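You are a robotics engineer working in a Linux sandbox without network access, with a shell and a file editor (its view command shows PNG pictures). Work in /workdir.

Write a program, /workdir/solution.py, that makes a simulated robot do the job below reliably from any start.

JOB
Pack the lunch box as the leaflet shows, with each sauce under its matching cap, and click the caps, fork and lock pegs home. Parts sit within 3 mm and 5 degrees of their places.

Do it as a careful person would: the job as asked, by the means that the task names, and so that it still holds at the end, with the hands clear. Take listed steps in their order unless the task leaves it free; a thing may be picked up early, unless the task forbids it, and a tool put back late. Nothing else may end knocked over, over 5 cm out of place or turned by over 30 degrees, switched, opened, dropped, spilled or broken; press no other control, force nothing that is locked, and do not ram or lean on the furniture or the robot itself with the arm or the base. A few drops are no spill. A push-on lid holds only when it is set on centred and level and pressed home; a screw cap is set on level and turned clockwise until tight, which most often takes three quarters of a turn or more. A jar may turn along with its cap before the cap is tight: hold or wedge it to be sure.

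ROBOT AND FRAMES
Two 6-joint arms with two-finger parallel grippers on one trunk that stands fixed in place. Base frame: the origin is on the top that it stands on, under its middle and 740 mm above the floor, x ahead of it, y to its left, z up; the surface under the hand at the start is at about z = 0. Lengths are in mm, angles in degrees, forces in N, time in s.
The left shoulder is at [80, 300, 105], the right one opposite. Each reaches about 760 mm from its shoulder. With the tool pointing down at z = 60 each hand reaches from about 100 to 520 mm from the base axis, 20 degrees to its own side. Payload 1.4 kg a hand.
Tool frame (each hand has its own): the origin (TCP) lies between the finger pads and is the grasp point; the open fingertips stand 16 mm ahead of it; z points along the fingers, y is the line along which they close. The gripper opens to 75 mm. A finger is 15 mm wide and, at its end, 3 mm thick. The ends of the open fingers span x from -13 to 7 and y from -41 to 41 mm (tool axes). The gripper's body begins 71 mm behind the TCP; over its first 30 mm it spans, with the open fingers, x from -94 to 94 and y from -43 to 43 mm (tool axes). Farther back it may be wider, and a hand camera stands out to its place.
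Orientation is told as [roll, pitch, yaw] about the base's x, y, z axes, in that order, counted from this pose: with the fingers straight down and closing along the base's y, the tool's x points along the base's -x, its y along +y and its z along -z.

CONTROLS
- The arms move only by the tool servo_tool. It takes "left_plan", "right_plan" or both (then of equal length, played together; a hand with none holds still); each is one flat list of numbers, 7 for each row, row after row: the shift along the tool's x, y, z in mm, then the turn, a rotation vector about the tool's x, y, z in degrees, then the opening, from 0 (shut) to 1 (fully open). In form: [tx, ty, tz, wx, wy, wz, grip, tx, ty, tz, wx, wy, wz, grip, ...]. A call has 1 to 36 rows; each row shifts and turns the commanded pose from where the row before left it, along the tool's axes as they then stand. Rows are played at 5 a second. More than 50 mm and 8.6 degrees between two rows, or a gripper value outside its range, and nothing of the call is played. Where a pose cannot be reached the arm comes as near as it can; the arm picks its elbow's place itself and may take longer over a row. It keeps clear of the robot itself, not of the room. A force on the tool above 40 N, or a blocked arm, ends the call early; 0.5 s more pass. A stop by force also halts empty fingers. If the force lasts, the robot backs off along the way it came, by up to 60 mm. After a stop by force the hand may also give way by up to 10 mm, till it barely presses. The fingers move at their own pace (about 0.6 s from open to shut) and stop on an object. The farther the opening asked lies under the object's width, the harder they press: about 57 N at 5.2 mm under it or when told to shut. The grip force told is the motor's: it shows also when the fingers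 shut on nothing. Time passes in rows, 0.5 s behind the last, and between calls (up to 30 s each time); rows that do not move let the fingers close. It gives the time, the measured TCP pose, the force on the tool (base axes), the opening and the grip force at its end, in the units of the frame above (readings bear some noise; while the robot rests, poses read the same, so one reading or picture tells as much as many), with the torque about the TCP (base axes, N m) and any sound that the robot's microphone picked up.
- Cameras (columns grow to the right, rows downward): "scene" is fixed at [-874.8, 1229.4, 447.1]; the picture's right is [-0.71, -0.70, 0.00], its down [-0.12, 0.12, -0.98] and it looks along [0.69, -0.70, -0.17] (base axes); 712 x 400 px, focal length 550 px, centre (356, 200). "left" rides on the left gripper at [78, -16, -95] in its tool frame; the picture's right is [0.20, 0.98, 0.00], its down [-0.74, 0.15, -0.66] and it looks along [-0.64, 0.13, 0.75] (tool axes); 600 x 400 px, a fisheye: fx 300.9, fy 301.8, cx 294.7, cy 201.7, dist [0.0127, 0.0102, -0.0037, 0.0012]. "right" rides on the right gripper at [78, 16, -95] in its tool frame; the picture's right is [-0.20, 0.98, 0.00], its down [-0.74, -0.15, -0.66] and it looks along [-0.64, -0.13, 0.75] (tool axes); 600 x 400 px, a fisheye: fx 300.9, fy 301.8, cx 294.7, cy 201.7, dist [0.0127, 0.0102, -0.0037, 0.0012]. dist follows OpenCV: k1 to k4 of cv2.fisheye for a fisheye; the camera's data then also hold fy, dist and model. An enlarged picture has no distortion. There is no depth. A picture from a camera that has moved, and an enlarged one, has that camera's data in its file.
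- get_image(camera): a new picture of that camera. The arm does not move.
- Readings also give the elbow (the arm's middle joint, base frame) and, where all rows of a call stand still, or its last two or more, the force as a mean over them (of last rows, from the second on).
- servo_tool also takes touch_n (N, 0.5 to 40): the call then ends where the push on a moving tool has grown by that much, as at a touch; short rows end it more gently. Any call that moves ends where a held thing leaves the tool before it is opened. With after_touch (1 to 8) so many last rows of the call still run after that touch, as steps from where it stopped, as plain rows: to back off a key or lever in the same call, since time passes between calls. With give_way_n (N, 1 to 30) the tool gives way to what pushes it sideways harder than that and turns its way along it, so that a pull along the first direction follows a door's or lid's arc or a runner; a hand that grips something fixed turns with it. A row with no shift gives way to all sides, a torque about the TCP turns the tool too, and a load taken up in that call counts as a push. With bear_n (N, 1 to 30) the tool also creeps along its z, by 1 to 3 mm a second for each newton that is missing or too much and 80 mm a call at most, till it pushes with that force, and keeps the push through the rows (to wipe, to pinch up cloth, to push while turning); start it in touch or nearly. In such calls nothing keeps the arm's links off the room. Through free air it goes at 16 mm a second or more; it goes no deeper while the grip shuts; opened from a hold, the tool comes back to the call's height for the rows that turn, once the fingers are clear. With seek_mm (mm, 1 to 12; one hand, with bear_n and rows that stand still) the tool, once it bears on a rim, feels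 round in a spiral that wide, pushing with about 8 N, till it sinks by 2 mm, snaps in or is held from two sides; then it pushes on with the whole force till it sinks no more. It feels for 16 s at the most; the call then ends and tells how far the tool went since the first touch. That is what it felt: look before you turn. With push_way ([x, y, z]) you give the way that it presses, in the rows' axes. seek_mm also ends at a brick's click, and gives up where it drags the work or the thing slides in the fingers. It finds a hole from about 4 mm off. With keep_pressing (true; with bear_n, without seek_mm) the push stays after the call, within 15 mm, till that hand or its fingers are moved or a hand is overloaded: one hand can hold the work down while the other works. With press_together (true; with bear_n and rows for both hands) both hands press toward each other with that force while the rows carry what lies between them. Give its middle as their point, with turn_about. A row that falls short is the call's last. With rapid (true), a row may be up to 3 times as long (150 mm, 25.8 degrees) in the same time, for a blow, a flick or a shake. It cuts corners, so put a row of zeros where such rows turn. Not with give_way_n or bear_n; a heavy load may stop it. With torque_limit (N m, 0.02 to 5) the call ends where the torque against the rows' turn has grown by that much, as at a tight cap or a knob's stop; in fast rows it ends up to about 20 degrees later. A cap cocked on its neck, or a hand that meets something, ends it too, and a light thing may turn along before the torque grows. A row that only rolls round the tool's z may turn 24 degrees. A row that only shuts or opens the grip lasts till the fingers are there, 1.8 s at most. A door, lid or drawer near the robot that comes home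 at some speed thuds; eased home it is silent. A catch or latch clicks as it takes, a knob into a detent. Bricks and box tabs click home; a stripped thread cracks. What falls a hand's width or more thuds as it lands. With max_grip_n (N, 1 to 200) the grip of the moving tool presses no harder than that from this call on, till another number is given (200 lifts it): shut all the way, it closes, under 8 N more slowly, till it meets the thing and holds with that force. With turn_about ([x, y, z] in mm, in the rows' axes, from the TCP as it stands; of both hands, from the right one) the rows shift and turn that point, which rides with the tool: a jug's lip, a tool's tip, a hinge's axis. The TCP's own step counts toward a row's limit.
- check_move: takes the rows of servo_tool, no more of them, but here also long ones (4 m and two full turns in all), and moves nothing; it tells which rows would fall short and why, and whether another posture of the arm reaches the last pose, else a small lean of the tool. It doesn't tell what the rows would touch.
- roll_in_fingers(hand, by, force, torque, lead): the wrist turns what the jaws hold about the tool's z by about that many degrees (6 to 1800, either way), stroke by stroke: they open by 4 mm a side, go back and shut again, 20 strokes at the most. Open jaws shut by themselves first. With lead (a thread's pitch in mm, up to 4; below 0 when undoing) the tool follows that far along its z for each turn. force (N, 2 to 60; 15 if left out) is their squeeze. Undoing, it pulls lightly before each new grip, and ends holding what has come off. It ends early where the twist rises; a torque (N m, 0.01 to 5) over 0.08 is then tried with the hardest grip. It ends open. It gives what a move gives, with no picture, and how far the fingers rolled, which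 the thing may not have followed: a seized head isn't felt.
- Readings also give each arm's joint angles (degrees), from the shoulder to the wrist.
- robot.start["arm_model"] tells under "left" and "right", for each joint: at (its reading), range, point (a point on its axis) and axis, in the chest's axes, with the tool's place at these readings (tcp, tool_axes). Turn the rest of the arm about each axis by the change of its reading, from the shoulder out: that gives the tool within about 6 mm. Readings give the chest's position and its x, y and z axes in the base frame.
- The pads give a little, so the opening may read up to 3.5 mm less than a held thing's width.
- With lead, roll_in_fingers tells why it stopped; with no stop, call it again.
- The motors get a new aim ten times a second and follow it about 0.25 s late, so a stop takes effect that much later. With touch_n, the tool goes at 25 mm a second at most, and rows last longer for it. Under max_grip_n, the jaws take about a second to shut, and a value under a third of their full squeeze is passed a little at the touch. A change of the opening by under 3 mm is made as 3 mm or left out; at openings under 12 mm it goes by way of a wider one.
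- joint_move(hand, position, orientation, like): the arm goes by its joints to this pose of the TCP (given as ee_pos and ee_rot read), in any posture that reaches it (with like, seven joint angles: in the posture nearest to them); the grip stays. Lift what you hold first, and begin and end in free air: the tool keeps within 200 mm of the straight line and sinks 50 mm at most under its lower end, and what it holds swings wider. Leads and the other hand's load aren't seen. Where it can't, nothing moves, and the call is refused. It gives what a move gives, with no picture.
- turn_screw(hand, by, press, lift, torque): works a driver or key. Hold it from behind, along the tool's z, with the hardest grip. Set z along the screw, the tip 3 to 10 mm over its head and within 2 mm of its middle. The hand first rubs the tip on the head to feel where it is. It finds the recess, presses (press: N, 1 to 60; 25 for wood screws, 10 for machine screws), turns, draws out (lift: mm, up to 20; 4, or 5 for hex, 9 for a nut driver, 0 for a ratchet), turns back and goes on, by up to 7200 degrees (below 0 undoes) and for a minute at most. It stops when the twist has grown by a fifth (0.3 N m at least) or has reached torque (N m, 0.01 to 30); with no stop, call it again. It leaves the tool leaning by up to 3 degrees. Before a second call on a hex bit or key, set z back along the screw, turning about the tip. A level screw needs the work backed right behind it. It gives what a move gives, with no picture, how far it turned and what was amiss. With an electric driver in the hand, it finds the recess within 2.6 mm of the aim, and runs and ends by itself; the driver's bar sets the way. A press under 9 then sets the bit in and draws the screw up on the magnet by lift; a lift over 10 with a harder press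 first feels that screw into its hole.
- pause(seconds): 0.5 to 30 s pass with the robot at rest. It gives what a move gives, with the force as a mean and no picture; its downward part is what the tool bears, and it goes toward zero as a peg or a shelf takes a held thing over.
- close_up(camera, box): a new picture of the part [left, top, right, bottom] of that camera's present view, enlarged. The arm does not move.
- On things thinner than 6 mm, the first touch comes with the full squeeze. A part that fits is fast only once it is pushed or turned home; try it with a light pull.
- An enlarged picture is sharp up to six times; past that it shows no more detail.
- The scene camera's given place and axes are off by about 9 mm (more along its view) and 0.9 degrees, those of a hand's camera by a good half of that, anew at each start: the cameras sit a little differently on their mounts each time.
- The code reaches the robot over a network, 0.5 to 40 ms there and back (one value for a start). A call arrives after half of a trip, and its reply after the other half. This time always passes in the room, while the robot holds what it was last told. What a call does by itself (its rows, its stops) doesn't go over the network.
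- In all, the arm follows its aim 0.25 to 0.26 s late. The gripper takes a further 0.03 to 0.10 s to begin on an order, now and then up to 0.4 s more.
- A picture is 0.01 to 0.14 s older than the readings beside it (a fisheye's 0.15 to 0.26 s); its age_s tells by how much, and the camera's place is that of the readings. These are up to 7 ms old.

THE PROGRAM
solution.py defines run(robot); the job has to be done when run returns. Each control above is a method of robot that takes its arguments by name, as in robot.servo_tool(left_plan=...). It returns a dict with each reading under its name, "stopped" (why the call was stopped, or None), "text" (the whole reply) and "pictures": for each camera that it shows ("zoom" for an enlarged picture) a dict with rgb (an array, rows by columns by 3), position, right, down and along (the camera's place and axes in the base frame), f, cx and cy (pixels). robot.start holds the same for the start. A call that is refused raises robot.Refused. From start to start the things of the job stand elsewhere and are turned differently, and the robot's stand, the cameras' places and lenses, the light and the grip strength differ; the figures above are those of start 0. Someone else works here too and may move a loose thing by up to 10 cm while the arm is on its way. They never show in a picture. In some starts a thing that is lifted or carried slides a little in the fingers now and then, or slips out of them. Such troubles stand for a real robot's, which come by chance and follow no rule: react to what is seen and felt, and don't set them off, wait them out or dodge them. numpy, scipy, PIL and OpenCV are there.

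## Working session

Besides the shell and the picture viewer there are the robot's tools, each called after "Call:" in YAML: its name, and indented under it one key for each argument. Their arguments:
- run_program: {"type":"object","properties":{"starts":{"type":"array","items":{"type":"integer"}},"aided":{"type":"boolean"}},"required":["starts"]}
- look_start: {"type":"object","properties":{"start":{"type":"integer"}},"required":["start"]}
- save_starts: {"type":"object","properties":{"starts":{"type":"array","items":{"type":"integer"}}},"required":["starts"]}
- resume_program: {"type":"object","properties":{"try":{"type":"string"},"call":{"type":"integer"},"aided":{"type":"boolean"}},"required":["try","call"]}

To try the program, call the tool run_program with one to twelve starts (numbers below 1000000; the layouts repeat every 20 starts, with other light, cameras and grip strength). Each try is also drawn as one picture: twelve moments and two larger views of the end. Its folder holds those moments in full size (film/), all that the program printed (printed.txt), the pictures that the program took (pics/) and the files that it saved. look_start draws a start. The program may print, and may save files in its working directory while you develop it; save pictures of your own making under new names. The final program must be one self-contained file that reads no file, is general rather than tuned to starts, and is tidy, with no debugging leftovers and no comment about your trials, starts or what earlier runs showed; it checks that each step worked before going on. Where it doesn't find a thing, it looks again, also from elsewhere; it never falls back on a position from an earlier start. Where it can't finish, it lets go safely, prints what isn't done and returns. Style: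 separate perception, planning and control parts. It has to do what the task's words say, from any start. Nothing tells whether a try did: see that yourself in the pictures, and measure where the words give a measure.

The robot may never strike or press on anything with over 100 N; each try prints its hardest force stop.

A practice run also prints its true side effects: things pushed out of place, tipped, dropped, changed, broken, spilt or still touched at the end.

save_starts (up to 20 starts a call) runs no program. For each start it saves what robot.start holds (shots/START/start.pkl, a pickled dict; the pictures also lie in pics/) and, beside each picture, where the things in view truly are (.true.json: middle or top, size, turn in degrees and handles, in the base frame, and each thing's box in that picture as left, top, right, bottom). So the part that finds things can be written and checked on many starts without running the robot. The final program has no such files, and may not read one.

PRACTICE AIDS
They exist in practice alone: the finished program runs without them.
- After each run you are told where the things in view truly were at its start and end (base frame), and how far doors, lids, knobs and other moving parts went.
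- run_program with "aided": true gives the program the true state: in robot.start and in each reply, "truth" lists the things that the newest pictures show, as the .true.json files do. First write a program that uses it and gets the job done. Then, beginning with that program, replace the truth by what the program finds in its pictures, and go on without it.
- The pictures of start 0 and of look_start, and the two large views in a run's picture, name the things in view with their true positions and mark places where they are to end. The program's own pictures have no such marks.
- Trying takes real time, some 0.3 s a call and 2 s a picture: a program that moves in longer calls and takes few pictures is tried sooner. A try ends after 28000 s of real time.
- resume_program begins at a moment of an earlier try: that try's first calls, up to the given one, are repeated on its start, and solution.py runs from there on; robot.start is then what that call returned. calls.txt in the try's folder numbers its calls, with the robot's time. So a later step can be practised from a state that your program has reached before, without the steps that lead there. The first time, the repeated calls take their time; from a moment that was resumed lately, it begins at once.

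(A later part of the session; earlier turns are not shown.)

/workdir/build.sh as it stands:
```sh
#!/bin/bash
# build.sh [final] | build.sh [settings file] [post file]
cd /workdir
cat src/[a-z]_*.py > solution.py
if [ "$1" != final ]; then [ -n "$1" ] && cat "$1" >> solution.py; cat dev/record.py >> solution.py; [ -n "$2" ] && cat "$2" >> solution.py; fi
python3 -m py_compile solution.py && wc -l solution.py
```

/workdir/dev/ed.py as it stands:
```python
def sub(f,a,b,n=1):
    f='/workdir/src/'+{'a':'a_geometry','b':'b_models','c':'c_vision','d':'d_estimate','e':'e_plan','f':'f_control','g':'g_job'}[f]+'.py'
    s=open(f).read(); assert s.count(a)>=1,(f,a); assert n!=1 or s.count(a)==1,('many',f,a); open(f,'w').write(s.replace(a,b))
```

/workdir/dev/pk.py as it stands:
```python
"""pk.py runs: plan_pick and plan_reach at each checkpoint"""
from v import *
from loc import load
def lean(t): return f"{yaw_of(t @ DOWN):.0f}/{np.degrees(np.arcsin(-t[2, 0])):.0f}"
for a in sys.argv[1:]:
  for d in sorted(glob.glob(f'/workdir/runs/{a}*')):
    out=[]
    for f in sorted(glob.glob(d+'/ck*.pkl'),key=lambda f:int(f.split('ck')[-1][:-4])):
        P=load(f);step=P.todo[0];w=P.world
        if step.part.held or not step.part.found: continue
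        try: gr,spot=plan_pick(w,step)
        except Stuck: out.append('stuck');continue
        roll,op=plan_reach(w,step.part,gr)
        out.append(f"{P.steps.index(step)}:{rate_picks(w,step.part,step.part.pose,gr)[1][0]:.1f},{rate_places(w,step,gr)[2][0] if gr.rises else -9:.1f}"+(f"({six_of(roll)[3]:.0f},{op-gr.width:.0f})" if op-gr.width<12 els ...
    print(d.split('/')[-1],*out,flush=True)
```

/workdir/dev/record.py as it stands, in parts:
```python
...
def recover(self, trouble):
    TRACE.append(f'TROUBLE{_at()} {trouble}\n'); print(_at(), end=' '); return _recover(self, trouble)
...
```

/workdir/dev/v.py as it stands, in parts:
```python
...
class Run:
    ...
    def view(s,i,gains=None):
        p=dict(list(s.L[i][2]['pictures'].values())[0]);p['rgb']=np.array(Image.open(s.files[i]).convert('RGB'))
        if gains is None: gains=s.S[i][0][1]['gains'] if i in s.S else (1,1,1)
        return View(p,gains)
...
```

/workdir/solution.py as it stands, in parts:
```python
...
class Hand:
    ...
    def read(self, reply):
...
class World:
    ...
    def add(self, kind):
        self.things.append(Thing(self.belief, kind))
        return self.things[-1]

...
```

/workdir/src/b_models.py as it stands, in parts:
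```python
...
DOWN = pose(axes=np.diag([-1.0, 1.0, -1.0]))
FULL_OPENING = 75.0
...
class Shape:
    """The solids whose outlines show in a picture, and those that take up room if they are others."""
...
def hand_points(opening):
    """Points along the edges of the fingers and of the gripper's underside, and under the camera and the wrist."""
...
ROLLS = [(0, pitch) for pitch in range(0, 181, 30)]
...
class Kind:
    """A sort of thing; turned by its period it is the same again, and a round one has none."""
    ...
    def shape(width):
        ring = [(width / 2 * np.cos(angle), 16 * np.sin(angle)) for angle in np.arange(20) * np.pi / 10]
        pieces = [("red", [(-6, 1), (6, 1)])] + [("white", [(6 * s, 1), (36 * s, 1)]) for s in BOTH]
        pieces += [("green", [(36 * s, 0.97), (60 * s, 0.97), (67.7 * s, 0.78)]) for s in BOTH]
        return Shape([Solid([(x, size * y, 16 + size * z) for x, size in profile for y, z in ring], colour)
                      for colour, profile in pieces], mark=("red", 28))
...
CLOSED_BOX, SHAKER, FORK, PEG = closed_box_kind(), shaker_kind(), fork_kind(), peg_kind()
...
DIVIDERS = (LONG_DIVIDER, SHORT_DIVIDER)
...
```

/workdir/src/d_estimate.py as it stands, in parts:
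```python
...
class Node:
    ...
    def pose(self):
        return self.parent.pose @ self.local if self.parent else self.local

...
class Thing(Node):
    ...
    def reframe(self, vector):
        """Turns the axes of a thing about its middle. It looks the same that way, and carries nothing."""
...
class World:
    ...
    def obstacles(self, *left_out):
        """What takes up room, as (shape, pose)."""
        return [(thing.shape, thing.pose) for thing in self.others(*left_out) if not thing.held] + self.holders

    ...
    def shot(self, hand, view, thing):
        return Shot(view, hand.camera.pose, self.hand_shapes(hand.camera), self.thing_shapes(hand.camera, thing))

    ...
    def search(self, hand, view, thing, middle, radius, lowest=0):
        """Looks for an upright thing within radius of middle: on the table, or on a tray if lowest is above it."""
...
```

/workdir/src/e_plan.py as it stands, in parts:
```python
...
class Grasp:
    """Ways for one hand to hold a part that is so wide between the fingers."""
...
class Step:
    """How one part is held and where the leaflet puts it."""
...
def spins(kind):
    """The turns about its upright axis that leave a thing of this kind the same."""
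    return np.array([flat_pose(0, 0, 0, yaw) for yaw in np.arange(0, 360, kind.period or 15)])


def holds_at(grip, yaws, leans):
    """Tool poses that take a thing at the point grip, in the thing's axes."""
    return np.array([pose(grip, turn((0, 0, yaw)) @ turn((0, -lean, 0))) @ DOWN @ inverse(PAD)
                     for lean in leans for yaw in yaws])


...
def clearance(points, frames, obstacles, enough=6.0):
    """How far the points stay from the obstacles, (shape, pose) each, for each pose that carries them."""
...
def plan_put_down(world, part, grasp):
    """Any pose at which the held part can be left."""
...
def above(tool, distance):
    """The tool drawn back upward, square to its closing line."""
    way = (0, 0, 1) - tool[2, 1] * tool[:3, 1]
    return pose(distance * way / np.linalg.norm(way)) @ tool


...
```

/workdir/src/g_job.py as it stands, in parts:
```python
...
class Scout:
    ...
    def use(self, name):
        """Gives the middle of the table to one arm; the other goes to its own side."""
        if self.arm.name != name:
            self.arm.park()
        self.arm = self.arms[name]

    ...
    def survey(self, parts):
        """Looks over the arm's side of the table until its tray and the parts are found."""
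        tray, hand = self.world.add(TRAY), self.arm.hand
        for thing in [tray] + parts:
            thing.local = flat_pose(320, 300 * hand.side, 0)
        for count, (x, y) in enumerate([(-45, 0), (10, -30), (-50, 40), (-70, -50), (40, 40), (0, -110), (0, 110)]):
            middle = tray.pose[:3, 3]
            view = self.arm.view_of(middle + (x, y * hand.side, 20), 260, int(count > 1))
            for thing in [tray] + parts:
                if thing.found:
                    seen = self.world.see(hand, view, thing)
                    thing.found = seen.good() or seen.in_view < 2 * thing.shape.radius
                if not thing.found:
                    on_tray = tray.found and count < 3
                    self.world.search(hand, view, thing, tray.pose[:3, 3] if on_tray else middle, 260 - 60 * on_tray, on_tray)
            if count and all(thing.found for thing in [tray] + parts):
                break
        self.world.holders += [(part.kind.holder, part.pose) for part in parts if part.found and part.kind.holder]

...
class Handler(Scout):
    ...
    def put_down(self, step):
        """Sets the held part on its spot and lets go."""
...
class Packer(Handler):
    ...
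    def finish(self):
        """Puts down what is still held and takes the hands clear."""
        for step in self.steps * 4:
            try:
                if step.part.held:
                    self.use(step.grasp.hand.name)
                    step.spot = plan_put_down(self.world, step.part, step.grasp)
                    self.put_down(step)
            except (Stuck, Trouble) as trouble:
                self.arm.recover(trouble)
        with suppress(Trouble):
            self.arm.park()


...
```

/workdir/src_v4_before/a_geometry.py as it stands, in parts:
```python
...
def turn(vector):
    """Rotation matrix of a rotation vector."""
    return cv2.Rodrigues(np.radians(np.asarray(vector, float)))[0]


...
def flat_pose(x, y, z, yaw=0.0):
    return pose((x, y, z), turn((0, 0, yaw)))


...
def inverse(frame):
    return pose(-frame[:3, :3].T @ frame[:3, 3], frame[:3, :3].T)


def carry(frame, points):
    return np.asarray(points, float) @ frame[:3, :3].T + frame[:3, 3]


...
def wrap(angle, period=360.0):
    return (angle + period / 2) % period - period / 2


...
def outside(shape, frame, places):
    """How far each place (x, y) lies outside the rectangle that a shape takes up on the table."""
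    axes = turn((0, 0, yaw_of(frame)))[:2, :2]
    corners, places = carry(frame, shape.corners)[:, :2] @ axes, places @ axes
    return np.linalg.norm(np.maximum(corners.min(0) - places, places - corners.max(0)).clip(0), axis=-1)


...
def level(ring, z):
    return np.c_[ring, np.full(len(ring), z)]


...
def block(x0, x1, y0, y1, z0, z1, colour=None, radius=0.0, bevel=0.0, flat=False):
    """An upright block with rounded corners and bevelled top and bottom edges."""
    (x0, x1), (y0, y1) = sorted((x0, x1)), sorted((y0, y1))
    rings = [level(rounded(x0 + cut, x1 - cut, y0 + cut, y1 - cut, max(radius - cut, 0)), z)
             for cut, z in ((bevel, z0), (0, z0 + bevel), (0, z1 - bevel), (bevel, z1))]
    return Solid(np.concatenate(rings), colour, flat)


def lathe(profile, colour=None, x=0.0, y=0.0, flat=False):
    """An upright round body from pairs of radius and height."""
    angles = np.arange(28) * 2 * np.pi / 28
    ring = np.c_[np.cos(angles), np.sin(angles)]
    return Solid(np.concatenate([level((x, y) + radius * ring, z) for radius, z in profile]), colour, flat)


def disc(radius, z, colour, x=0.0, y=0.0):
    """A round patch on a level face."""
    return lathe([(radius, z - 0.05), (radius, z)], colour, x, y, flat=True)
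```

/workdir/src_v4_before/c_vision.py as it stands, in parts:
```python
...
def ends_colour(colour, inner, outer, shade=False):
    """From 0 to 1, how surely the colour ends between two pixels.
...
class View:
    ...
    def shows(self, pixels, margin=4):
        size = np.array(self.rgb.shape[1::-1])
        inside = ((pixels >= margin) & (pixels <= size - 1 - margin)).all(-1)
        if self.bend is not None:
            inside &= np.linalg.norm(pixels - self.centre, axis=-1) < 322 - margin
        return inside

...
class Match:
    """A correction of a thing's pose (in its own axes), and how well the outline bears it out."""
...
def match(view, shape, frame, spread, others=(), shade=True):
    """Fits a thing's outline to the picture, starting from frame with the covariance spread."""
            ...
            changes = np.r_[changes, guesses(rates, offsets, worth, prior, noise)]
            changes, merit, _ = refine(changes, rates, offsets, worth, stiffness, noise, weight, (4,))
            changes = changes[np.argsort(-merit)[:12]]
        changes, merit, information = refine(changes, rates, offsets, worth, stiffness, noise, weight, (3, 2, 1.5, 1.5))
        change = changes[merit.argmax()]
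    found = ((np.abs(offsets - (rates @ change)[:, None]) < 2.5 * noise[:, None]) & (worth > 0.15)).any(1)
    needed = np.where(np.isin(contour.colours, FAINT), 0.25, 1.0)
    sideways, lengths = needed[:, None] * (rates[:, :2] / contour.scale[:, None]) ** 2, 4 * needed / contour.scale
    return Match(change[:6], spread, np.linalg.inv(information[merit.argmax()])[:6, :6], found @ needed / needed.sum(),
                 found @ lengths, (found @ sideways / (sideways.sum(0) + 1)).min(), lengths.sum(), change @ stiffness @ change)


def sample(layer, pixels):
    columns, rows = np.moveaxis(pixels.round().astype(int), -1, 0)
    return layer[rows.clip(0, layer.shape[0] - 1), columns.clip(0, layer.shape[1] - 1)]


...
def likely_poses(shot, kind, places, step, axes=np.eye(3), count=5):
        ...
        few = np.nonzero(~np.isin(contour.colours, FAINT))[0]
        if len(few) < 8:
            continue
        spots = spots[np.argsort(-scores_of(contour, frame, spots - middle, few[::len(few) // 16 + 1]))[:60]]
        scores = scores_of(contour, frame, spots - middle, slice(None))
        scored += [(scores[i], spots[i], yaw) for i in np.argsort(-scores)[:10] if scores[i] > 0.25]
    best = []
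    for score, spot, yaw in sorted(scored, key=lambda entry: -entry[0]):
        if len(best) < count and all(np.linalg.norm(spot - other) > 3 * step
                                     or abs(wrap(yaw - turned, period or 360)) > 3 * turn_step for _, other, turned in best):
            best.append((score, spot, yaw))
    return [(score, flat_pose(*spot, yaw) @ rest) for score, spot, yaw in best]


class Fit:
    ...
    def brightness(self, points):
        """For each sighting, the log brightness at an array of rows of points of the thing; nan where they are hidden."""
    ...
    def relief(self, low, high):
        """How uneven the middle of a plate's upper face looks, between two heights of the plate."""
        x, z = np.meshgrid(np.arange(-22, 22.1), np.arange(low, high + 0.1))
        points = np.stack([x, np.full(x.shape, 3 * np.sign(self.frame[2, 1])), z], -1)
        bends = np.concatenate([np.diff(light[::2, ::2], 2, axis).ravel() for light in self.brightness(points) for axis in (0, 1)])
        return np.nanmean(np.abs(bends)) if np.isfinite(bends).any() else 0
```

```bash
cd /workdir; ./build.sh final; awk 'length>120 {print FILENAME":"FNR": "length}' src/*.py | tr '\n' ' '; echo; python3 -m pyflakes solution.py 2>&1 | head; python3 - <<'EOF'
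import ast,re
s=open('/workdir/solution.py').read();t=ast.parse(s)
names=set()
for n in ast.walk(t):
    if isinstance(n,(ast.FunctionDef,ast.ClassDef)): names.add(n.name)
    if isinstance(n,ast.Name) and isinstance(n.ctx,ast.Store): names.add(n.id)
    if isinstance(n,ast.Attribute) and isinstance(n.ctx,ast.Store): names.add(n.attr)
    if isinstance(n,ast.arg): names.add(n.arg)
print([n for n in names if len(re.findall(r'\b'+n+r'\b',s))<2])
for f in ast.walk(t):
    if isinstance(f,ast.FunctionDef):
        st={n.id for n in ast.walk(f) if isinstance(n,ast.Name) and isinstance(n.ctx,ast.Store)}|{a.arg for a in f.args.args}
        ld={n.id for n in ast.walk(f) if isinstance(n,ast.Name) and isinstance(n.ctx,ast.Load)}
        if st-ld-{'_','self'}: print(f.name,st-ld-{'_','self'})
EOF
awk 'length>120 {print FNR": "$0}' src/*.py
```

```text
2286 solution.py
src/b_models.py:98: 137 src/b_models.py:193: 125 src/b_models.py:201: 121 src/b_models.py:215: 123 src/c_vision.py:186: 122 src/c_vision.py:253: 127 src/c_vision.py:288: 129 src/c_vision.py:297: 130 src/c_vision.py:319: 125 src/c_vision.py:332: 126 src/c_vision.py:346: 122 src/c_vision.py:369: 131 src/d_estimate.py:299: 127 src/d_estimate.py:302: 122 src/d_estimate.py:326: 122 src/e_plan.py:97: 128 src/e_plan.py:127: 124 src/e_plan.py:210: 125 src/e_plan.py:212: 129 src/e_plan.py:244: 127 src/e_plan.py:348: 123 src/e_plan.py:427: 133 src/e_plan.py:436: 122 src/e_plan.py:453: 123 src/e_plan.py:476: 127 src/f_control.py:85: 123 src/f_control.py:112: 122 src/f_control.py:119: 125 src/g_job.py:66: 126 src/g_job.py:75: 134 src/g_job.py:368: 125 
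python3.13: No module named pyflakes
['run', '__post_init__']
98:     edges = [np.linspace(a, b, int(np.linalg.norm(b - a) / 3) + 1, endpoint=False) for a, b in [*edges, *zip(body, np.roll(body, 1, 0))]]
193:     toppled = Shape([sauce_body, disc(17.9, 44, "rim"), disc(17.5, 1.5, "rim")], [sauce_body, body], mark=(through_wall, 22))
201:     return Kind(f"{colour} cap", Shape([looks], [lathe(profile)], mark=(colour, 10)), 0, ROLLS[:4], toppled, hollow=True)
215:     fittings = [block(-31.7, 31.7, -3.3, 11.1, 10.8, 31, "teal", 3, 2.5), block(-18, 18, -51.6, -32.5, 10.8, 19.2, "teal")]
186:         return 0.5 * (pull @ inv(information + inv(prior)) @ pull - np.linalg.slogdet(np.eye(6) + prior @ information)[1])
253:                  found @ lengths, (found @ sideways / (sideways.sum(0) + 1)).min(), lengths.sum(), change @ stiffness @ change)
288:         places = places[view.shows(pixels) & (sample(cv2.dilate(alike.astype(np.uint8), np.ones((3, 3), np.uint8)), pixels) > 0)]
297:             worth[:, mine] = ends_colour(colour, sample(view.rgb, inner), sample(view.rgb, outer)) * ~sample(taken[colour], inner)
319:                                      or abs(wrap(yaw - turned, period or 360)) > 3 * turn_step for _, other, turned in best):
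332:             found = match(shot.view, shape, inverse(shot.camera) @ self.frame, self.spread + between, shot.hands + shot.known)
346:         """For each sighting, the log brightness at an array of rows of points of the thing; nan where they are hidden."""
369:         bends = np.concatenate([np.diff(light[::2, ::2], 2, axis).ravel() for light in self.brightness(points) for axis in (0, 1)])
299:         guessed = [(*guess, shots[first:] + shots[:first]) for roll, pitch in kind.lies for first, shot in enumerate(shots[:2])
302:         fits, favour = [], 4 * kind.shape.radius ** 0.5 * len(shots)  # for lying square, and again for lying on the floor
326:         if kind in DIVIDERS and on_edge and fit.relief(4.7, 20.7) > fit.relief(30, 46):  # the handle is at the other edge
97:     return steps + [Step(PEG, "left", (0, 0, 24.5), 18, 50, CLOSED_BOX, flat_pose(0, y, 56), 14.8, 15, 12.5) for y in (88, -88)]
127:     return Grasp(hand, np.array([holds_at((0, 0, z), (0,), (lean,))[0] for lean, z in zip(leans, heights)]), step.width, ())
210:     """The poses in the host's axes that the part may be brought to, how far above them it is let go, and what that costs."""
212:     options = [(step.seat @ pose((0, 0, half * np.sin(np.radians(tilt))), turn((tilt, 0, 0))) @ spin, rise, 0.01 * (tilt + rise))
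244:         plot = np.mgrid[low[0]:high[0] + 1:(high - low)[0] // 10 * 1j + 1j, low[1]:high[1] + 1:(high - low)[1] // 10 * 1j + 1j]
348:     return np.all([outside(shape, there, cloud).min(1) > gap for shape, there in around], axis=0) & ~np.any(inside, axis=0)
427:         options += [(count + 0.1 * min(margin[:count + 1, i].min(), 20) + 0.5 * room[i], hand.name, chosen[i], opening, path[:count])
436:     tools = np.array([pose(target, turn((0, 0, yaw)) @ turn((0, -lean, 0))) @ DOWN @ pose(-aim) for yaw, lean in options])
453:     """Tool poses that raise these points of the tool to height as far as the arm can, swing over and come down on goal."""
476:     room = clearance(hand_points(FULL_OPENING), np.array([above(tool, distance) for distance in distances]), world.obstacles())
85:         """Lowers the tool in short moves to goal, or until something stops it. Higher than free_above it meets nothing."""
112:         torques = np.array([frame[:3, :3] @ axis @ np.cross((at - frame[:3, 3]) / 1000, force) for frame, axis in joints])
119:         return np.concatenate([hand_points(FULL_OPENING)] + [carry(thing.local, thing.shape.corners) for thing in self.load])
66:                     self.world.search(hand, view, thing, tray.pose[:3, 3] if on_tray else middle, 260 - 60 * on_tray, on_tray)
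75:         return not thing.handled and self.world.search(self.arm.hand, view, thing, thing.middle if middle is None else middle, radius)
368:             self.survey(sorted((step.part for step in self.steps if step.hand == name), key=lambda part: -part.shape.radius))
```

```bash
cd /workdir/dev; cat > p3.py <<'EOF'
from ed import sub
sub('b','''    edges = [np.linspace(a, b, int(np.linalg.norm(b - a) / 3) + 1, endpoint=False) for a, b in [*edges, *zip(body, np.roll(body, 1, 0))]]
''','''    edges += zip(body, np.roll(body, 1, 0))
    edges = [np.linspace(a, b, int(np.linalg.norm(b - a) / 3) + 1, endpoint=False) for a, b in edges]
''')
sub('b','''    toppled = Shape([sauce_body, disc(17.9, 44, "rim"), disc(17.5, 1.5, "rim")], [sauce_body, body], mark=(through_wall, 22))
''','''    ends = [disc(17.9, 44, "rim"), disc(17.5, 1.5, "rim")]
    toppled = Shape([sauce_body] + ends, [sauce_body, body], mark=(through_wall, 22))
''')
sub('b','''    return Kind(f"{colour} cap", Shape([looks], [lathe(profile)], mark=(colour, 10)), 0, ROLLS[:4], toppled, hollow=True)
''','''    shape = Shape([looks], [lathe(profile)], mark=(colour, 10))
    return Kind(f"{colour} cap", shape, 0, ROLLS[:4], toppled, hollow=True)
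''')
sub('b','''"teal", 3, 2.5), block(-18''','''"teal", 3, 2.5),
                block(-18''')
sub('c','''        return 0.5 * (pull @ inv(information + inv(prior)) @ pull - np.linalg.slogdet(np.eye(6) + prior @ information)[1])
''','''        narrowing = np.linalg.slogdet(np.eye(6) + prior @ information)[1]
        return 0.5 * (pull @ inv(information + inv(prior)) @ pull - narrowing)
''')
sub('c','''    return Match(change[:6], spread, np.linalg.inv(information[merit.argmax()])[:6, :6], found @ needed / needed.sum(),
                 found @ lengths, (found @ sideways / (sideways.sum(0) + 1)).min(), lengths.sum(), change @ stiffness @ change)
''','''    return Match(change[:6], spread, np.linalg.inv(information[merit.argmax()])[:6, :6],
                 support=found @ needed / needed.sum(), length=found @ lengths, in_view=lengths.sum(),
                 weakest=(found @ sideways / (sideways.sum(0) + 1)).min(), surprise=change @ stiffness @ change)
''')
sub('c','''        places = places[view.shows(pixels) & (sample(cv2.dilate(alike.astype(np.uint8), np.ones((3, 3), np.uint8)), pixels) > 0)]
''','''        alike = cv2.dilate(alike.astype(np.uint8), np.ones((3, 3), np.uint8)) > 0
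        places = places[view.shows(pixels) & sample(alike, pixels)]
''')
sub('c','''            worth[:, mine] = ends_colour(colour, sample(view.rgb, inner), sample(view.rgb, outer)) * ~sample(taken[colour], inner)
''','''            ends = ends_colour(colour, sample(view.rgb, inner), sample(view.rgb, outer))
            worth[:, mine] = ends * ~sample(taken[colour], inner)
''')
sub('c','''        if len(best) < count and all(np.linalg.norm(spot - other) > 3 * step
                                     or abs(wrap(yaw - turned, period or 360)) > 3 * turn_step for _, other, turned in best):
''','''        new = (np.linalg.norm(spot - other) > 3 * step or abs(wrap(yaw - turned, period or 360)) > 3 * turn_step
               for _, other, turned in best)
        if len(best) < count and all(new):
''')
sub('c','''            found = match(shot.view, shape, inverse(shot.camera) @ self.frame, self.spread + between, shot.hands + shot.known)
''','''            expected = inverse(shot.camera) @ self.frame
            found = match(shot.view, shape, expected, self.spread + between, shot.hands + shot.known)
''')
sub('c','''For each sighting, the log brightness at an array of rows of points of the thing; nan where they are hidden.''','''For each sighting, the log brightness at rows of points of the thing; nan where they are hidden.''')
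sub('c','''        bends = np.concatenate([np.diff(light[::2, ::2], 2, axis).ravel() for light in self.brightness(points) for axis in (0, 1)])
''','''        bends = np.concatenate([np.diff(light[::2, ::2], 2, axis).ravel()
                                for light in self.brightness(points) for axis in (0, 1)])
''')
sub('d','''        guessed = [(*guess, shots[first:] + shots[:first]) for roll, pitch in kind.lies for first, shot in enumerate(shots[:2])
''','''        guessed = [(*guess, shots[first:] + shots[:first])
                   for roll, pitch in kind.lies for first, shot in enumerate(shots[:2])
''')
sub('d','''# for lying square, and again for lying on the floor''','''# for lying square, and again for lying low''')
sub('d','''        if kind in DIVIDERS and on_edge and fit.relief(4.7, 20.7) > fit.relief(30, 46):  # the handle is at the other edge
            thing.reframe((180, 0, 0))
''','''        if kind in DIVIDERS and on_edge and fit.relief(4.7, 20.7) > fit.relief(30, 46):
            thing.reframe((180, 0, 0))  # the handle is at the other edge
''')
sub('e','''    return steps + [Step(PEG, "left", (0, 0, 24.5), 18, 50, CLOSED_BOX, flat_pose(0, y, 56), 14.8, 15, 12.5) for y in (88, -88)]
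''','''    return steps + [Step(PEG, "left", (0, 0, 24.5), 18, 50, CLOSED_BOX, flat_pose(0, y, 56), 14.8, 15, 12.5)
                    for y in (88, -88)]
''')
sub('e','''    return Grasp(hand, np.array([holds_at((0, 0, z), (0,), (lean,))[0] for lean, z in zip(leans, heights)]), step.width, ())
''','''    holds = [holds_at((0, 0, z), (0,), (lean,))[0] for lean, z in zip(leans, heights)]
    return Grasp(hand, np.array(holds), step.width, ())
''')
sub('e','''The poses in the host's axes that the part may be brought to, how far above them it is let go, and what that costs.''','''The poses in the host's axes that the part may be brought to, those at which it is let go, and their costs.''')
sub('e','''    options = [(step.seat @ pose((0, 0, half * np.sin(np.radians(tilt))), turn((tilt, 0, 0))) @ spin, rise, 0.01 * (tilt + rise))
               for tilt in step.tilts for spin in spins(step.kind) for rise in grasp.rises]
''','''    tilted = {tilt: step.seat @ pose((0, 0, half * np.sin(np.radians(tilt))), turn((tilt, 0, 0))) for tilt in step.tilts}
    options = [(tilted[tilt] @ spin, rise, 0.01 * (tilt + rise))
               for tilt in step.tilts for spin in spins(step.kind) for rise in grasp.rises]
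''')
sub('e','''    tilted = {tilt: step.seat @ pose((0, 0, half * np.sin(np.radians(tilt))), turn((tilt, 0, 0))) for tilt in step.tilts}
    options = [(tilted[tilt] @ spin,''','''    tilted = {tilt: pose((0, 0, half * np.sin(np.radians(tilt))), turn((tilt, 0, 0))) for tilt in step.tilts}
    options = [(step.seat @ tilted[tilt] @ spin,''')
sub('e','''        plot = np.mgrid[low[0]:high[0] + 1:(high - low)[0] // 10 * 1j + 1j, low[1]:high[1] + 1:(high - low)[1] // 10 * 1j + 1j]
        plot = np.concatenate([level(plot.reshape(2, -1).T, z) for z in (7, 60)])
''','''        xs, ys = (np.linspace(a, b + 1, int((b - a) / 10) + 1) for a, b in zip(low[:2], high[:2]))
        plot = np.array(list(itertools.product(xs, ys, (7, 60))))
''')
sub('e','''    return np.all([outside(shape, there, cloud).min(1) > gap for shape, there in around], axis=0) & ~np.any(inside, axis=0)
''','''    clear = [outside(shape, there, cloud).min(1) > gap for shape, there in around]
    return np.all(clear, axis=0) & ~np.any(inside, axis=0)
''')
sub('e','''        options += [(count + 0.1 * min(margin[:count + 1, i].min(), 20) + 0.5 * room[i], hand.name, chosen[i], opening, path[:count])
                    for i, count in enumerate(steps) if count > 0 and room[i] > 2]
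''','''        for i, count in enumerate(steps):
            if count > 0 and room[i] > 2:
                merit = count + 0.1 * min(margin[:count + 1, i].min(), 20) + 0.5 * room[i]
                options.append((merit, hand.name, chosen[i], opening, path[:count]))
''')
sub('e','''    tools = np.array([pose(target, turn((0, 0, yaw)) @ turn((0, -lean, 0))) @ DOWN @ pose(-aim) for yaw, lean in options])
''','''    tools = np.array([flat_pose(*target, yaw) @ pose(axes=turn((0, -lean, 0))) for yaw, lean in options])
    tools = tools @ DOWN @ pose(-aim)
''')
sub('e','''Tool poses that raise these points of the tool to height as far as the arm can, swing over and come down on goal.''','''Tool poses that raise these points of the tool to height, if the arm can, swing over and come down on goal.''')
sub('e','''    room = clearance(hand_points(FULL_OPENING), np.array([above(tool, distance) for distance in distances]), world.obstacles())
''','''    tools = np.array([above(tool, distance) for distance in distances])
    room = clearance(hand_points(FULL_OPENING), tools, world.obstacles())
''')
sub('f','''Lowers the tool in short moves to goal, or until something stops it. Higher than free_above it meets nothing.''','''Lowers the tool in short moves to goal, or until something stops it. Above free_above it is in free air.''')
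sub('f','''        torques = np.array([frame[:3, :3] @ axis @ np.cross((at - frame[:3, 3]) / 1000, force) for frame, axis in joints])
''','''        torques = np.array([frame[:3, :3] @ axis @ np.cross(at - frame[:3, 3], force) for frame, axis in joints]) / 1000
''')
sub('f','''        return np.concatenate([hand_points(FULL_OPENING)] + [carry(thing.local, thing.shape.corners) for thing in self.load])
''','''        held = [carry(thing.local, thing.shape.corners) for thing in self.load]
        return np.concatenate([hand_points(FULL_OPENING)] + held)
''')
sub('g','''                if not thing.found:
                    on_tray = tray.found and count < 3
                    self.world.search(hand, view, thing, tray.pose[:3, 3] if on_tray else middle, 260 - 60 * on_tray, on_tray)
''','''                if not thing.found and tray.found and count < 3:
                    self.world.search(hand, view, thing, tray.pose[:3, 3], 200, lowest=1)
                elif not thing.found:
                    self.world.search(hand, view, thing, middle, 260)
''')
sub('g','''        return not thing.handled and self.world.search(self.arm.hand, view, thing, thing.middle if middle is None else middle, radius)
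''','''        middle = thing.middle if middle is None else middle
        return not thing.handled and self.world.search(self.arm.hand, view, thing, middle, radius)
''')
sub('g','''            self.survey(sorted((step.part for step in self.steps if step.hand == name), key=lambda part: -part.shape.radius))
''','''            parts = [step.part for step in self.steps if step.hand == name]
            self.survey(sorted(parts, key=lambda part: -part.shape.radius))
''')
sub('g','''        for step in self.steps * 4:
            try:
                if step.part.held:
                    self.use(step.grasp.hand.name)
                    step.spot = plan_put_down(self.world, step.part, step.grasp)
                    self.put_down(step)
            except (Stuck, Trouble) as trouble:
                self.arm.recover(trouble)
''','''        for step, _ in itertools.product(self.steps, range(4)):
            if step.part.held:
                try:
                    self.use(step.grasp.hand.name)
                    step.spot = plan_put_down(self.world, step.part, step.grasp)
                    self.put_down(step)
                except (Stuck, Trouble) as trouble:
                    self.arm.recover(trouble)
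''')
EOF
python3 p3.py; cd ..; awk 'length>120 {print FNR": "$0}' src/*.py; echo VERBOSE=0 > dev/r.py; ./build.sh dev/r.py; cd dev; OMP_NUM_THREADS=1 python3 pk.py 034_start6
```

```text
2429 solution.py
034_start6 0:1.3,0.8 1:1.4,1.2 2:1.3,0.8 3:1.1,1.4 4:1.4,1.3 5:1.4,1.3 5:1.0,1.1 5:0.8,1.1 6:1.4,1.1 6:0.4,-9.0(0,8)S 7:0.9,1.2 8:0.9,1.4 9:1.1,1.4 10:1.4,0.5 11:1.4,1.4 12:1.3,0.4 13:1.4,1.0 14:1.4,1.0
```

Call:
run_program:
  starts: [7,9,10]
  aided: true

```text
start 7: the program ran to its end; ended at 986 s after 615 calls; force stops 0; side effects: none; picture: runs/035_start7/film.png
truly, at the start (base frame, mm): lunch box middle [369.0, 86.0, 33.0], turned -170.0 degrees; ice pack middle [426.0, 421.0, 12.0], turned -90.0 degrees; rolled lettuce wrap middle [356.0, 421.0, 20.0], turned -90.0 degrees; long divider middle [296.0, 408.0, 30.0], turned -90.0 degrees; short divider middle [297.0, 273.0, 30.0], turned -90.0 degrees; ketchup pot middle [241.0, 403.0, 26.0], turned -90.0 degrees; mustard pot middle [241.0, 333.0, 26.0], turned -90.0 degrees; mayo pot middle [240.0, 473.0, 26.0], turned -90.0 degrees; mini shaker middle [240.0, 263.0, 29.0], turned -90.0 degrees; lunch box lid middle [314.0, -184.0, 20.0], turned -73.0 degrees; red pot cap middle [298.0, -341.0, 10.0], turned -73.0 degrees; yellow pot cap middle [428.0, -301.0, 10.0], turned -73.0 degrees; white pot cap middle [363.0, -321.0, 10.0], turned -73.0 degrees; lock peg middle [427.0, 274.0, 19.0], turned -90.0 degrees; lock peg middle [362.0, 274.0, 19.0], turned -90.0 degrees; first lunch tray middle [334.0, 368.0, 9.0], turned -90.0 degrees
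truly, at the end (base frame, mm): lunch box middle [217.0, 35.0, 33.0], turned 135.0 degrees; lunch box lid middle [216.0, 36.0, 76.0], turned 135.0 degrees; lunch fork middle [240.0, 72.0, 81.0], turned 135.0 degrees; lock peg middle [279.0, 98.0, 71.0], turned 167.0 degrees; lock peg middle [154.0, -27.0, 71.0], turned 150.0 degrees; second lunch tray middle [306.0, -227.0, 7.0], turned -73.0 degrees; first lunch tray middle [334.0, 368.0, 9.0], turned -90.0 degrees; green napkin middle [271.0, 657.0, 17.0], its own corners [[352.0, 719.0, 1.0], [296.0, 618.0, 1.0], [279.0, 511.0, 0.0], [160.0, 739.0, 1.0]], 40% lying open; lunch box leaflet middle [607.0, 126.0, 133.0], turned -88.0 degrees
missing [] box [365.0 91.8] -170@40
The lunch box is packed.

start 9: the program ran to its end; ended at 1111 s after 703 calls; force stops 0; side effects: none; picture: runs/035_start9/film.png
truly, at the start (base frame, mm): lunch box middle [360.0, 37.0, 33.0], turned -6.0 degrees; ice pack middle [427.0, 375.0, 12.0], turned -89.0 degrees; rolled lettuce wrap middle [358.0, 373.0, 20.0], turned -89.0 degrees; long divider middle [298.0, 360.0, 30.0], turned -89.0 degrees; short divider middle [301.0, 225.0, 30.0], turned -89.0 degrees; ketchup pot middle [243.0, 354.0, 26.0], turned -89.0 degrees; mustard pot middle [245.0, 284.0, 26.0], turned -89.0 degrees; mayo pot middle [241.0, 423.0, 26.0], turned -89.0 degrees; mini shaker middle [244.0, 213.0, 29.0], turned -89.0 degrees; lunch box lid middle [326.0, -223.0, 20.0], turned -73.0 degrees; red pot cap middle [310.0, -380.0, 10.0], turned -73.0 degrees; yellow pot cap middle [440.0, -340.0, 10.0], turned -73.0 degrees; white pot cap middle [375.0, -360.0, 10.0], turned -73.0 degrees; lunch fork middle [205.0,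 -251.0, 17.0], turned -73.0 degrees; lock peg middle [431.0, 228.0, 19.0], turned -89.0 degrees; lock peg middle [366.0, 227.0, 19.0], turned -89.0 degrees
truly, at the end (base frame, mm): lunch box middle [210.0, 1.0, 33.0], turned 134.0 degrees; lunch box lid middle [210.0, 1.0, 76.0], turned 134.0 degrees; lunch fork middle [235.0, 36.0, 81.0], turned 134.0 degrees; lock peg middle [146.0, -59.0, 71.0], turned -89.0 degrees; lock peg middle [273.0, 62.0, 71.0], turned 149.0 degrees; second lunch tray middle [318.0, -266.0, 7.0], turned -73.0 degrees; first lunch tray middle [337.0, 321.0, 9.0], turned -89.0 degrees; green napkin middle [271.0, 607.0, 17.0], its own corners [[352.0, 669.0, 1.0], [296.0, 568.0, 1.0], [279.0, 461.0, 0.0], [160.0, 689.0, 1.0]], 40% lying open; lunch box leaflet middle [610.0, 114.0, 133.0], turned -88.0 degrees
missing [] box [363.1 38.9] -6@38
@446 Trying again: the white cap does not go in
@460 Trying again: the white cap does not go in
The lunch box is packed.

start 10: the program ran to its end; ended at 1330 s after 846 calls; force stops 0; side effects: none; picture: runs/035_start10/film.png
truly, at the start (base frame, mm): lunch box middle [366.0, 31.0, 33.0], turned -1.0 degrees; ice pack middle [414.0, 382.0, 12.0], turned -88.0 degrees; rolled lettuce wrap middle [344.0, 379.0, 20.0], turned -88.0 degrees; long divider middle [285.0, 365.0, 30.0], turned -88.0 degrees; short divider middle [289.0, 231.0, 30.0], turned -88.0 degrees; ketchup pot middle [230.0, 359.0, 26.0], turned -88.0 degrees; mustard pot middle [232.0, 289.0, 26.0], turned -88.0 degrees; mayo pot middle [228.0, 429.0, 27.0], turned -88.0 degrees; mini shaker middle [232.0, 219.0, 29.0], turned -88.0 degrees; lunch box lid middle [368.0, -227.0, 20.0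], turned -88.0 degrees; red pot cap middle [313.0, -374.0, 10.0], turned -88.0 degrees; yellow pot cap middle [449.0, -369.0, 10.0], turned -88.0 degrees; white pot cap middle [381.0, -372.0, 10.0], turned -88.0 degrees; lunch fork middle [244.0, -223.0, 17.0], turned -88.0 degrees; lock peg middle [419.0, 235.0, 19.0], turned -88.0 degrees; lock peg middle [354.0, 233.0, 19.0], turned -88.0 degrees
truly, at the end (base frame, mm): lunch box middle [210.0, 4.0, 33.0], turned -14.0 degrees; lunch box lid middle [210.0, 3.0, 76.0], turned -14.0 degrees; lunch fork middle [207.0, -39.0, 81.0], turned -14.0 degrees; lock peg middle [231.0, 89.0, 71.0], turned -72.0 degrees; lock peg middle [189.0, -81.0, 71.0], turned 108.0 degrees; first lunch tray middle [324.0, 327.0, 9.0], turned -88.0 degrees; second lunch tray middle [350.0, -266.0, 7.0], turned -88.0 degrees; green napkin middle [271.0, 607.0, 17.0], its own corners [[352.0, 669.0, 1.0], [296.0, 568.0, 1.0], [278.0, 461.0, 0.0], [160.0, 689.0, 1.0]], 40% lying open
missing [] box [366.6 30.2] -1@38
@88 Trying again: the ice pack does not go in
@107 Trying again: the ice pack does not go in
@164 Trying again: the ice pack does not go in
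@187 Trying again: the ice pack does not go in
@218 Trying again: the ice pack does not go in
@237 Trying again: the ice pack does not go in
@582 Trying again: the box is not where it was
The lunch box is packed.
```

```bash
cd /workdir/dev; python3 sc.py 035; head -48 ../runs/035_start10/trace.txt | cut -c1-170
```

```text
035_start10 ice(-1,-1,0|0,0) !!wrap(-3,-1,0|0,0) long(-1,0,0|0,0) short(0,0,0|0,0) ketchup(0,0,0|0,0) mustard(-1,-1,0|0,0) mayo(0,0,0|0,0) shaker(0,0,0|0,0) lid(0,-1,0|0,0) redC(0,0,0|0,0) yellowC(-1,-1,0|0,0) whiteC(0,0,0|0,0) fork(0,0,0|0,0) peg+(0,0,0|0,0) peg-(0,0,0|0,1)
035_start7 ice(1,0,0|0,0) wrap(2,0,0|0,0) long(1,0,0|0,0) short(0,0,0|0,0) ketchup(1,0,0|0,0) mustard(1,1,0|0,0) mayo(1,0,0|0,0) shaker(1,0,0|0,0) lid(1,0,0|0,0) redC(0,1,1|0,0) yellowC(1,1,0|0,0) whiteC(1,0,1|0,0) fork(2,0,0|0,0) peg+(1,0,0|0,0) peg-(1,0,0|0,1)
035_start9 ice(0,0,0|0,0) wrap(1,0,0|0,0) long(1,0,0|0,0) short(1,1,0|0,0) ketchup(1,-1,0|0,0) mustard(1,0,0|0,0) mayo(0,0,0|0,0) shaker(0,0,0|0,0) lid(0,0,0|0,0) redC(-1,-1,1|0,0) yellowC(1,0,0|0,0) whiteC(0,0,0|0,0) fork(0,0,0|0,0) peg+(1,0,0|0,1) peg-(0,0,0|0,1)
missing [] box [366.6 30.2] -1@38
[0@38] drag right -> [211.0 0.1] 45
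ice pack@68 left 0.95/261 yaw 92 lean -0 roll -0 w 29.5 F 25.3
  see@71 0.96/135 1.00/292 1.00/292 chg [0.4 -0.3 -0.0 -0.1 -0.0 -0.1] off [3.6 0.9 76.9 -0.0 -0.5 -0.1]
  see@82 0.90/117 0.99/118 0.99/118 chg [0.1 0.0 -0.1 -0.2 0.2 0.1] off [-0.6 0.9 10.2 0.0 -0.1 0.1]
  see@85 0.87/113 0.99/118 0.99/118 chg [0.3 0.0 -0.0 -0.2 0.0 -0.1] off [-0.0 -0.4 9.4 0.3 -0.1 0.2]
  down@87 [-0.7 -2.9 5.7 -0.5 0.1 0.1] F [-0.1, 0.3, 5.7] 
  see@88 0.93/122 0.99/120 0.99/120 chg [0.4 0.0 -0.1 -0.2 -0.4 -0.1] off [0.3 -1.9 5.9 -0.7 -0.3 0.0]
TROUBLE@88 the ice pack does not go in
[0@91]   see@93 0.94/128 0.99/287 0.99/287 chg [-0.2 -0.1 0.1 -0.1 0.2 -0.1] off [-0.4 -2.1 77.0 -0.2 0.4 0.0]
  see@104 0.88/115 0.99/125 0.99/125 chg [0.1 0.0 0.0 -0.2 -0.1 0.0] off [0.6 0.3 10.7 0.2 -0.0 0.2]
  down@106 [-0.6 -2.0 6.0 -0.4 0.2 0.1] F [1.6, 0.4, 8.6] 
  see@107 0.92/120 0.99/121 0.99/121 chg [0.3 0.1 -0.2 -0.2 -0.1 0.0] off [0.5 -1.4 6.1 -0.5 0.0 0.2]
TROUBLE@107 the ice pack does not go in
[0@110]   see@112 0.99/130 1.00/283 1.00/283 chg [-0.2 -0.1 -0.0 -0.0 0.1 0.0] off [0.2 -1.0 74.7 -0.2 0.2 0.1]
  see@124 0.86/112 1.00/119 1.00/119 chg [0.1 0.0 0.1 -0.1 -0.1 -0.1] off [-0.3 -0.0 11.3 -0.2 0.0 -0.1]
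  down@126 [-1.9 -0.7 3.7 -0.4 0.5 -0.0] F [-0.4, 0.1, 1.5] 
  set@135 ice pack True 0.64/225 [3.1 10.1 2.2] 
[0@135] ice pack@148 right 0.81/200 yaw 45 lean 4 roll 10 w 31.0 F 23.7
  see@151 0.77/113 0.95/409 0.95/409 chg [1.0 0.0 1.6 -0.4 0.8 -0.9] off [-2.3 -2.1 72.6 -0.7 1.8 -0.9]
  see@161 0.77/111 1.00/196 1.00/196 chg [-0.0 -0.3 0.1 -0.8 0.1 -0.0] off [0.5 0.3 10.1 0.1 -0.3 0.0]
  down@163 [-0.7 0.1 4.1 0.1 -0.0 -0.2] F [-0.4, -1.2, 4.8] 
  see@164 0.68/103 0.99/174 0.99/174 chg [0.0 -0.3 0.1 -1.1 0.9 0.2] off [-1.0 -0.2 4.3 -0.9 0.8 0.1]
TROUBLE@164 the ice pack does not go in
[0@167]   see@169 0.78/116 0.98/390 0.98/390 chg [-0.7 0.2 -2.5 0.3 2.4 0.0] off [-0.7 1.0 73.6 -0.0 2.5 0.4]
  see@179 0.78/119 1.00/220 1.00/220 chg [0.4 -0.0 3.1 -0.6 -3.0 0.3] off [0.3 -0.6 12.7 -0.5 -3.0 -0.2]
  see@184 0.77/114 0.99/186 0.99/186 chg [0.1 -0.1 -0.3 -0.7 -0.1 -0.0] off [0.6 -0.3 9.8 0.0 0.0 -0.1]
  down@186 [0.8 0.4 4.6 0.3 -0.2 0.2] F [0.1, -0.4, 3.7] 
  see@187 0.78/116 0.97/166 0.97/166 chg [-0.0 -0.0 -0.0 -0.6 -0.9 -0.2] off [0.9 0.4 4.8 -0.3 -1.0 -0.1]
TROUBLE@187 the ice pack does not go in
[0@190]   see@192 0.79/115 0.99/376 0.99/376 chg [-1.6 -0.1 -2.6 -1.0 2.8 -0.1] off [-1.5 1.1 72.2 -0.9 2.9 0.4]
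  see@203 0.79/117 0.98/188 0.98/188 chg [0.6 -0.5 2.7 -1.4 -3.0 -0.1] off [0.4 -0.3 13.6 -1.3 -2.9 -0.3]
  see@209 0.84/123 0.99/183 0.99/183 chg [-0.1 -0.2 -0.6 -1.0 0.4 -0.1] off [-1.8 -0.5 9.3 -0.0 0.2 -0.2]
  see@215 0.91/133 1.00/181 1.00/181 chg [-0.1 -0.2 -0.7 -0.9 0.5 -0.1] off [-0.6 -0.5 9.1 -0.0 0.1 -0.0]
  down@217 [3.2 0.9 5.0 0.3 -0.9 -0.3] F [0.3, -0.3, 4.9] 
  see@218 0.88/127 0.99/168 0.99/168 chg [0.0 -0.1 -0.6 -0.9 -0.5 -0.4] off [3.3 0.8 4.5 -0.5 -1.4 -0.7]
TROUBLE@218 the ice pack does not go in
[0@221]   see@223 0.93/134 0.98/373 0.98/373 chg [-0.2 -0.2 -0.1 -0.5 0.6 -0.2] off [-1.0 -1.2 77.3 -0.5 0.3 -0.0]
  see@234 0.87/128 1.00/173 1.00/173 chg [0.1 -0.0 -0.2 -0.2 -0.2 0.1] off [-0.3 -0.3 8.9 -0.1 0.0 -0.1]
  down@236 [-0.6 -0.2 6.2 0.0 -0.1 -0.1] F [0.7, -0.5, 7.4] 
  see@237 0.91/130 1.00/170 1.00/170 chg [0.0 -0.1 0.0 -0.2 -0.1 0.2] off [-0.5 -0.1 6.5 -0.2 -0.2 0.1]
TROUBLE@237 the ice pack does not go in
[0@240]   see@242 0.88/126 0.99/352 0.99/352 chg [-0.1 -0.0 -0.1 -0.2 0.4 -0.0] off [-0.5 -0.7 75.5 -0.1 0.4 0.1]
  see@253 0.85/126 0.99/178 0.99/178 chg [0.2 0.0 -0.2 -0.0 0.0 0.1] off [-0.0 0.5 10.7 -0.0 -0.1 0.1]
  down@255 [-0.8 0.3 -0.2 0.1 -0.0 -0.0] F [-0.8, 0.9, 2.9] 
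  set@260 ice pack True 0.73/229 [0.3 0.9 2.1] 
[1@260] wrap@270 left 0.81/355 yaw 92 lean -6 roll -0 w 31.2 F 3.4
  see@273 0.75/202 0.99/329 0.99/329 chg [0.9 0.4 1.8 0.0 -0.4 -0.2] off [1.6 3.4 60.7 -0.2 -0.8 0.3]
```

```bash
cd /workdir/dev; grep -A22 "white cap@" ../runs/035_start9/trace.txt | cut -c1-170 | head -24; grep -B6 -A8 "box is not where" ../runs/035_start10/trace.txt | cut -c1-170
```

```text
[9@424] white cap@433 right 0.97/112 yaw -15 lean 0 roll -0 w 39.9 F 14.6
  see@437 0.84/86 0.96/549 0.34/21 chg [-1.2 0.6 -2.9 -0.1 -0.5 -0.0] off [-2.3 0.9 39.4 -0.0 -0.5 0.2]
  see@444 0.82/84 0.96/446 0.62/3 chg [0.3 -0.1 -0.3 0.0 -0.3 0.0] off [-0.2 -0.6 11.3 0.1 0.0 0.0]
  down@445 [-1.9 0.7 8.9 0.5 0.6 0.1] F [0.1, -0.2, 2.9] 
  see@446 0.89/91 0.96/450 0.00/0 chg [0.3 -0.2 -0.6 0.2 0.8 0.0] off [-1.8 0.3 8.5 0.7 1.4 0.1]
TROUBLE@446 the white cap does not go in
[9@449]   see@451 0.87/85 0.94/536 0.48/36 chg [0.1 -0.1 -0.2 0.1 0.4 0.1] off [-0.6 -0.1 43.6 0.1 0.8 -0.1]
  see@457 0.85/84 0.96/439 0.37/9 chg [0.2 -0.1 -0.2 0.0 -0.0 0.1] off [-0.3 -0.1 12.6 -0.0 -0.1 -0.1]
  down@459 [-1.4 0.4 6.5 0.2 0.6 0.2] F [-0.2, 0.6, 3.5] 
  see@460 0.91/87 0.95/426 0.00/0 chg [-0.4 -0.1 -0.1 1.0 4.8 0.1] off [-1.6 0.1 6.8 1.2 5.4 0.2]
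TROUBLE@460 the white cap does not go in
[9@463]   see@466 0.88/83 1.00/481 0.43/42 chg [-0.0 0.2 0.1 0.1 0.2 0.1] off [0.6 -0.5 42.7 -0.1 -0.3 -0.1]
  see@472 0.92/85 0.99/433 0.85/6 chg [-0.1 0.1 0.0 0.0 0.2 0.0] off [-0.8 -1.2 10.9 -0.2 -0.1 0.0]
  see@476 0.92/85 1.00/433 0.86/7 chg [-0.0 0.1 0.0 -0.0 0.1 0.1] off [-0.1 0.1 11.8 0.3 0.1 -0.0]
  down@478 [0.3 0.1 4.3 0.6 0.2 -0.0] F [-0.7, 1.6, 3.9] 
  set@483 white cap True 0.88/103 [1.5 0.7 2.6] 
  press@491 8 z 67.1 F [-0.8, 0.2, 6.6] 
  press@492 14 z 65.8 F [-0.6, 0.4, 13.2] snap
  set@495 white cap True 0.92/107 [0.9 -0.4 3.0] CLICK
[10@495] shaker@508 left 0.94/145 yaw -0 lean 17 roll 0 w 20.4 F 9.8
  see@511 0.91/115 0.93/430 0.93/430 chg [0.2 -0.2 1.6 -0.2 0.4 -0.0] off [-0.2 -1.7 77.5 0.2 -0.8 0.3]
  see@522 0.84/56 0.94/361 0.94/361 chg [-0.1 -0.0 0.2 0.0 -0.2 0.0] off [0.2 2.1 17.1 0.3 -0.1 -0.4]
  see@525 0.93/59 0.98/369 0.98/369 chg [-0.1 -0.1 0.2 -0.0 -0.2 0.0] off [-0.2 0.1 15.3 -0.2 -0.2 -0.1]
  set@548 yellow cap True 0.89/95 [0.4 -0.2 1.0] 
  press@556 8 z 66.5 F [0.5, 0.2, 7.7] 
  press@557 14 z 64.9 F [1.0, -0.2, 15.1] snap
  set@560 yellow cap True 0.93/91 [0.5 -0.9 2.5] CLICK
[9@560] white cap@571 right 0.98/117 yaw -60 lean 0 roll 0 w 40.5 F 9.6
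  see@574 0.88/99 0.98/430 0.81/84 chg [0.9 -0.6 0.2 -14.7 -8.4 0.1] off [-1.4 6.6 46.2 8.5 15.3 0.0]
TROUBLE@582 the box is not where it was
[9@585]   see@588 0.80/87 0.99/458 0.83/18 chg [-1.4 2.7 3.8 9.0 6.4 0.1] off [4.0 4.8 36.9 10.5 2.7 -0.1]
  see@598 0.81/89 0.98/386 0.34/9 chg [0.0 0.1 0.2 -0.0 0.3 -0.2] off [2.2 0.2 12.9 0.2 -0.1 -1.5]
  see@604 0.80/87 0.99/382 0.78/10 chg [0.0 0.1 0.2 0.0 0.3 -0.2] off [1.3 -0.4 11.3 0.0 -0.1 -1.2]
  see@610 0.80/87 0.99/379 0.79/9 chg [0.0 0.1 0.2 -0.1 0.3 -0.1] off [1.2 0.9 12.4 0.0 0.0 -1.4]
  down@616 [-0.9 2.0 3.3 0.3 0.7 -1.5] F [-0.1, 1.1, 3.2] 
  set@621 white cap True 0.89/108 [1.3 -0.9 2.2] 
  press@630 8 z 65.7 F [-0.7, 1.3, 8.6] 
  press@631 14 z 64.4 F [0.1, -0.1, 15.7] snap
```

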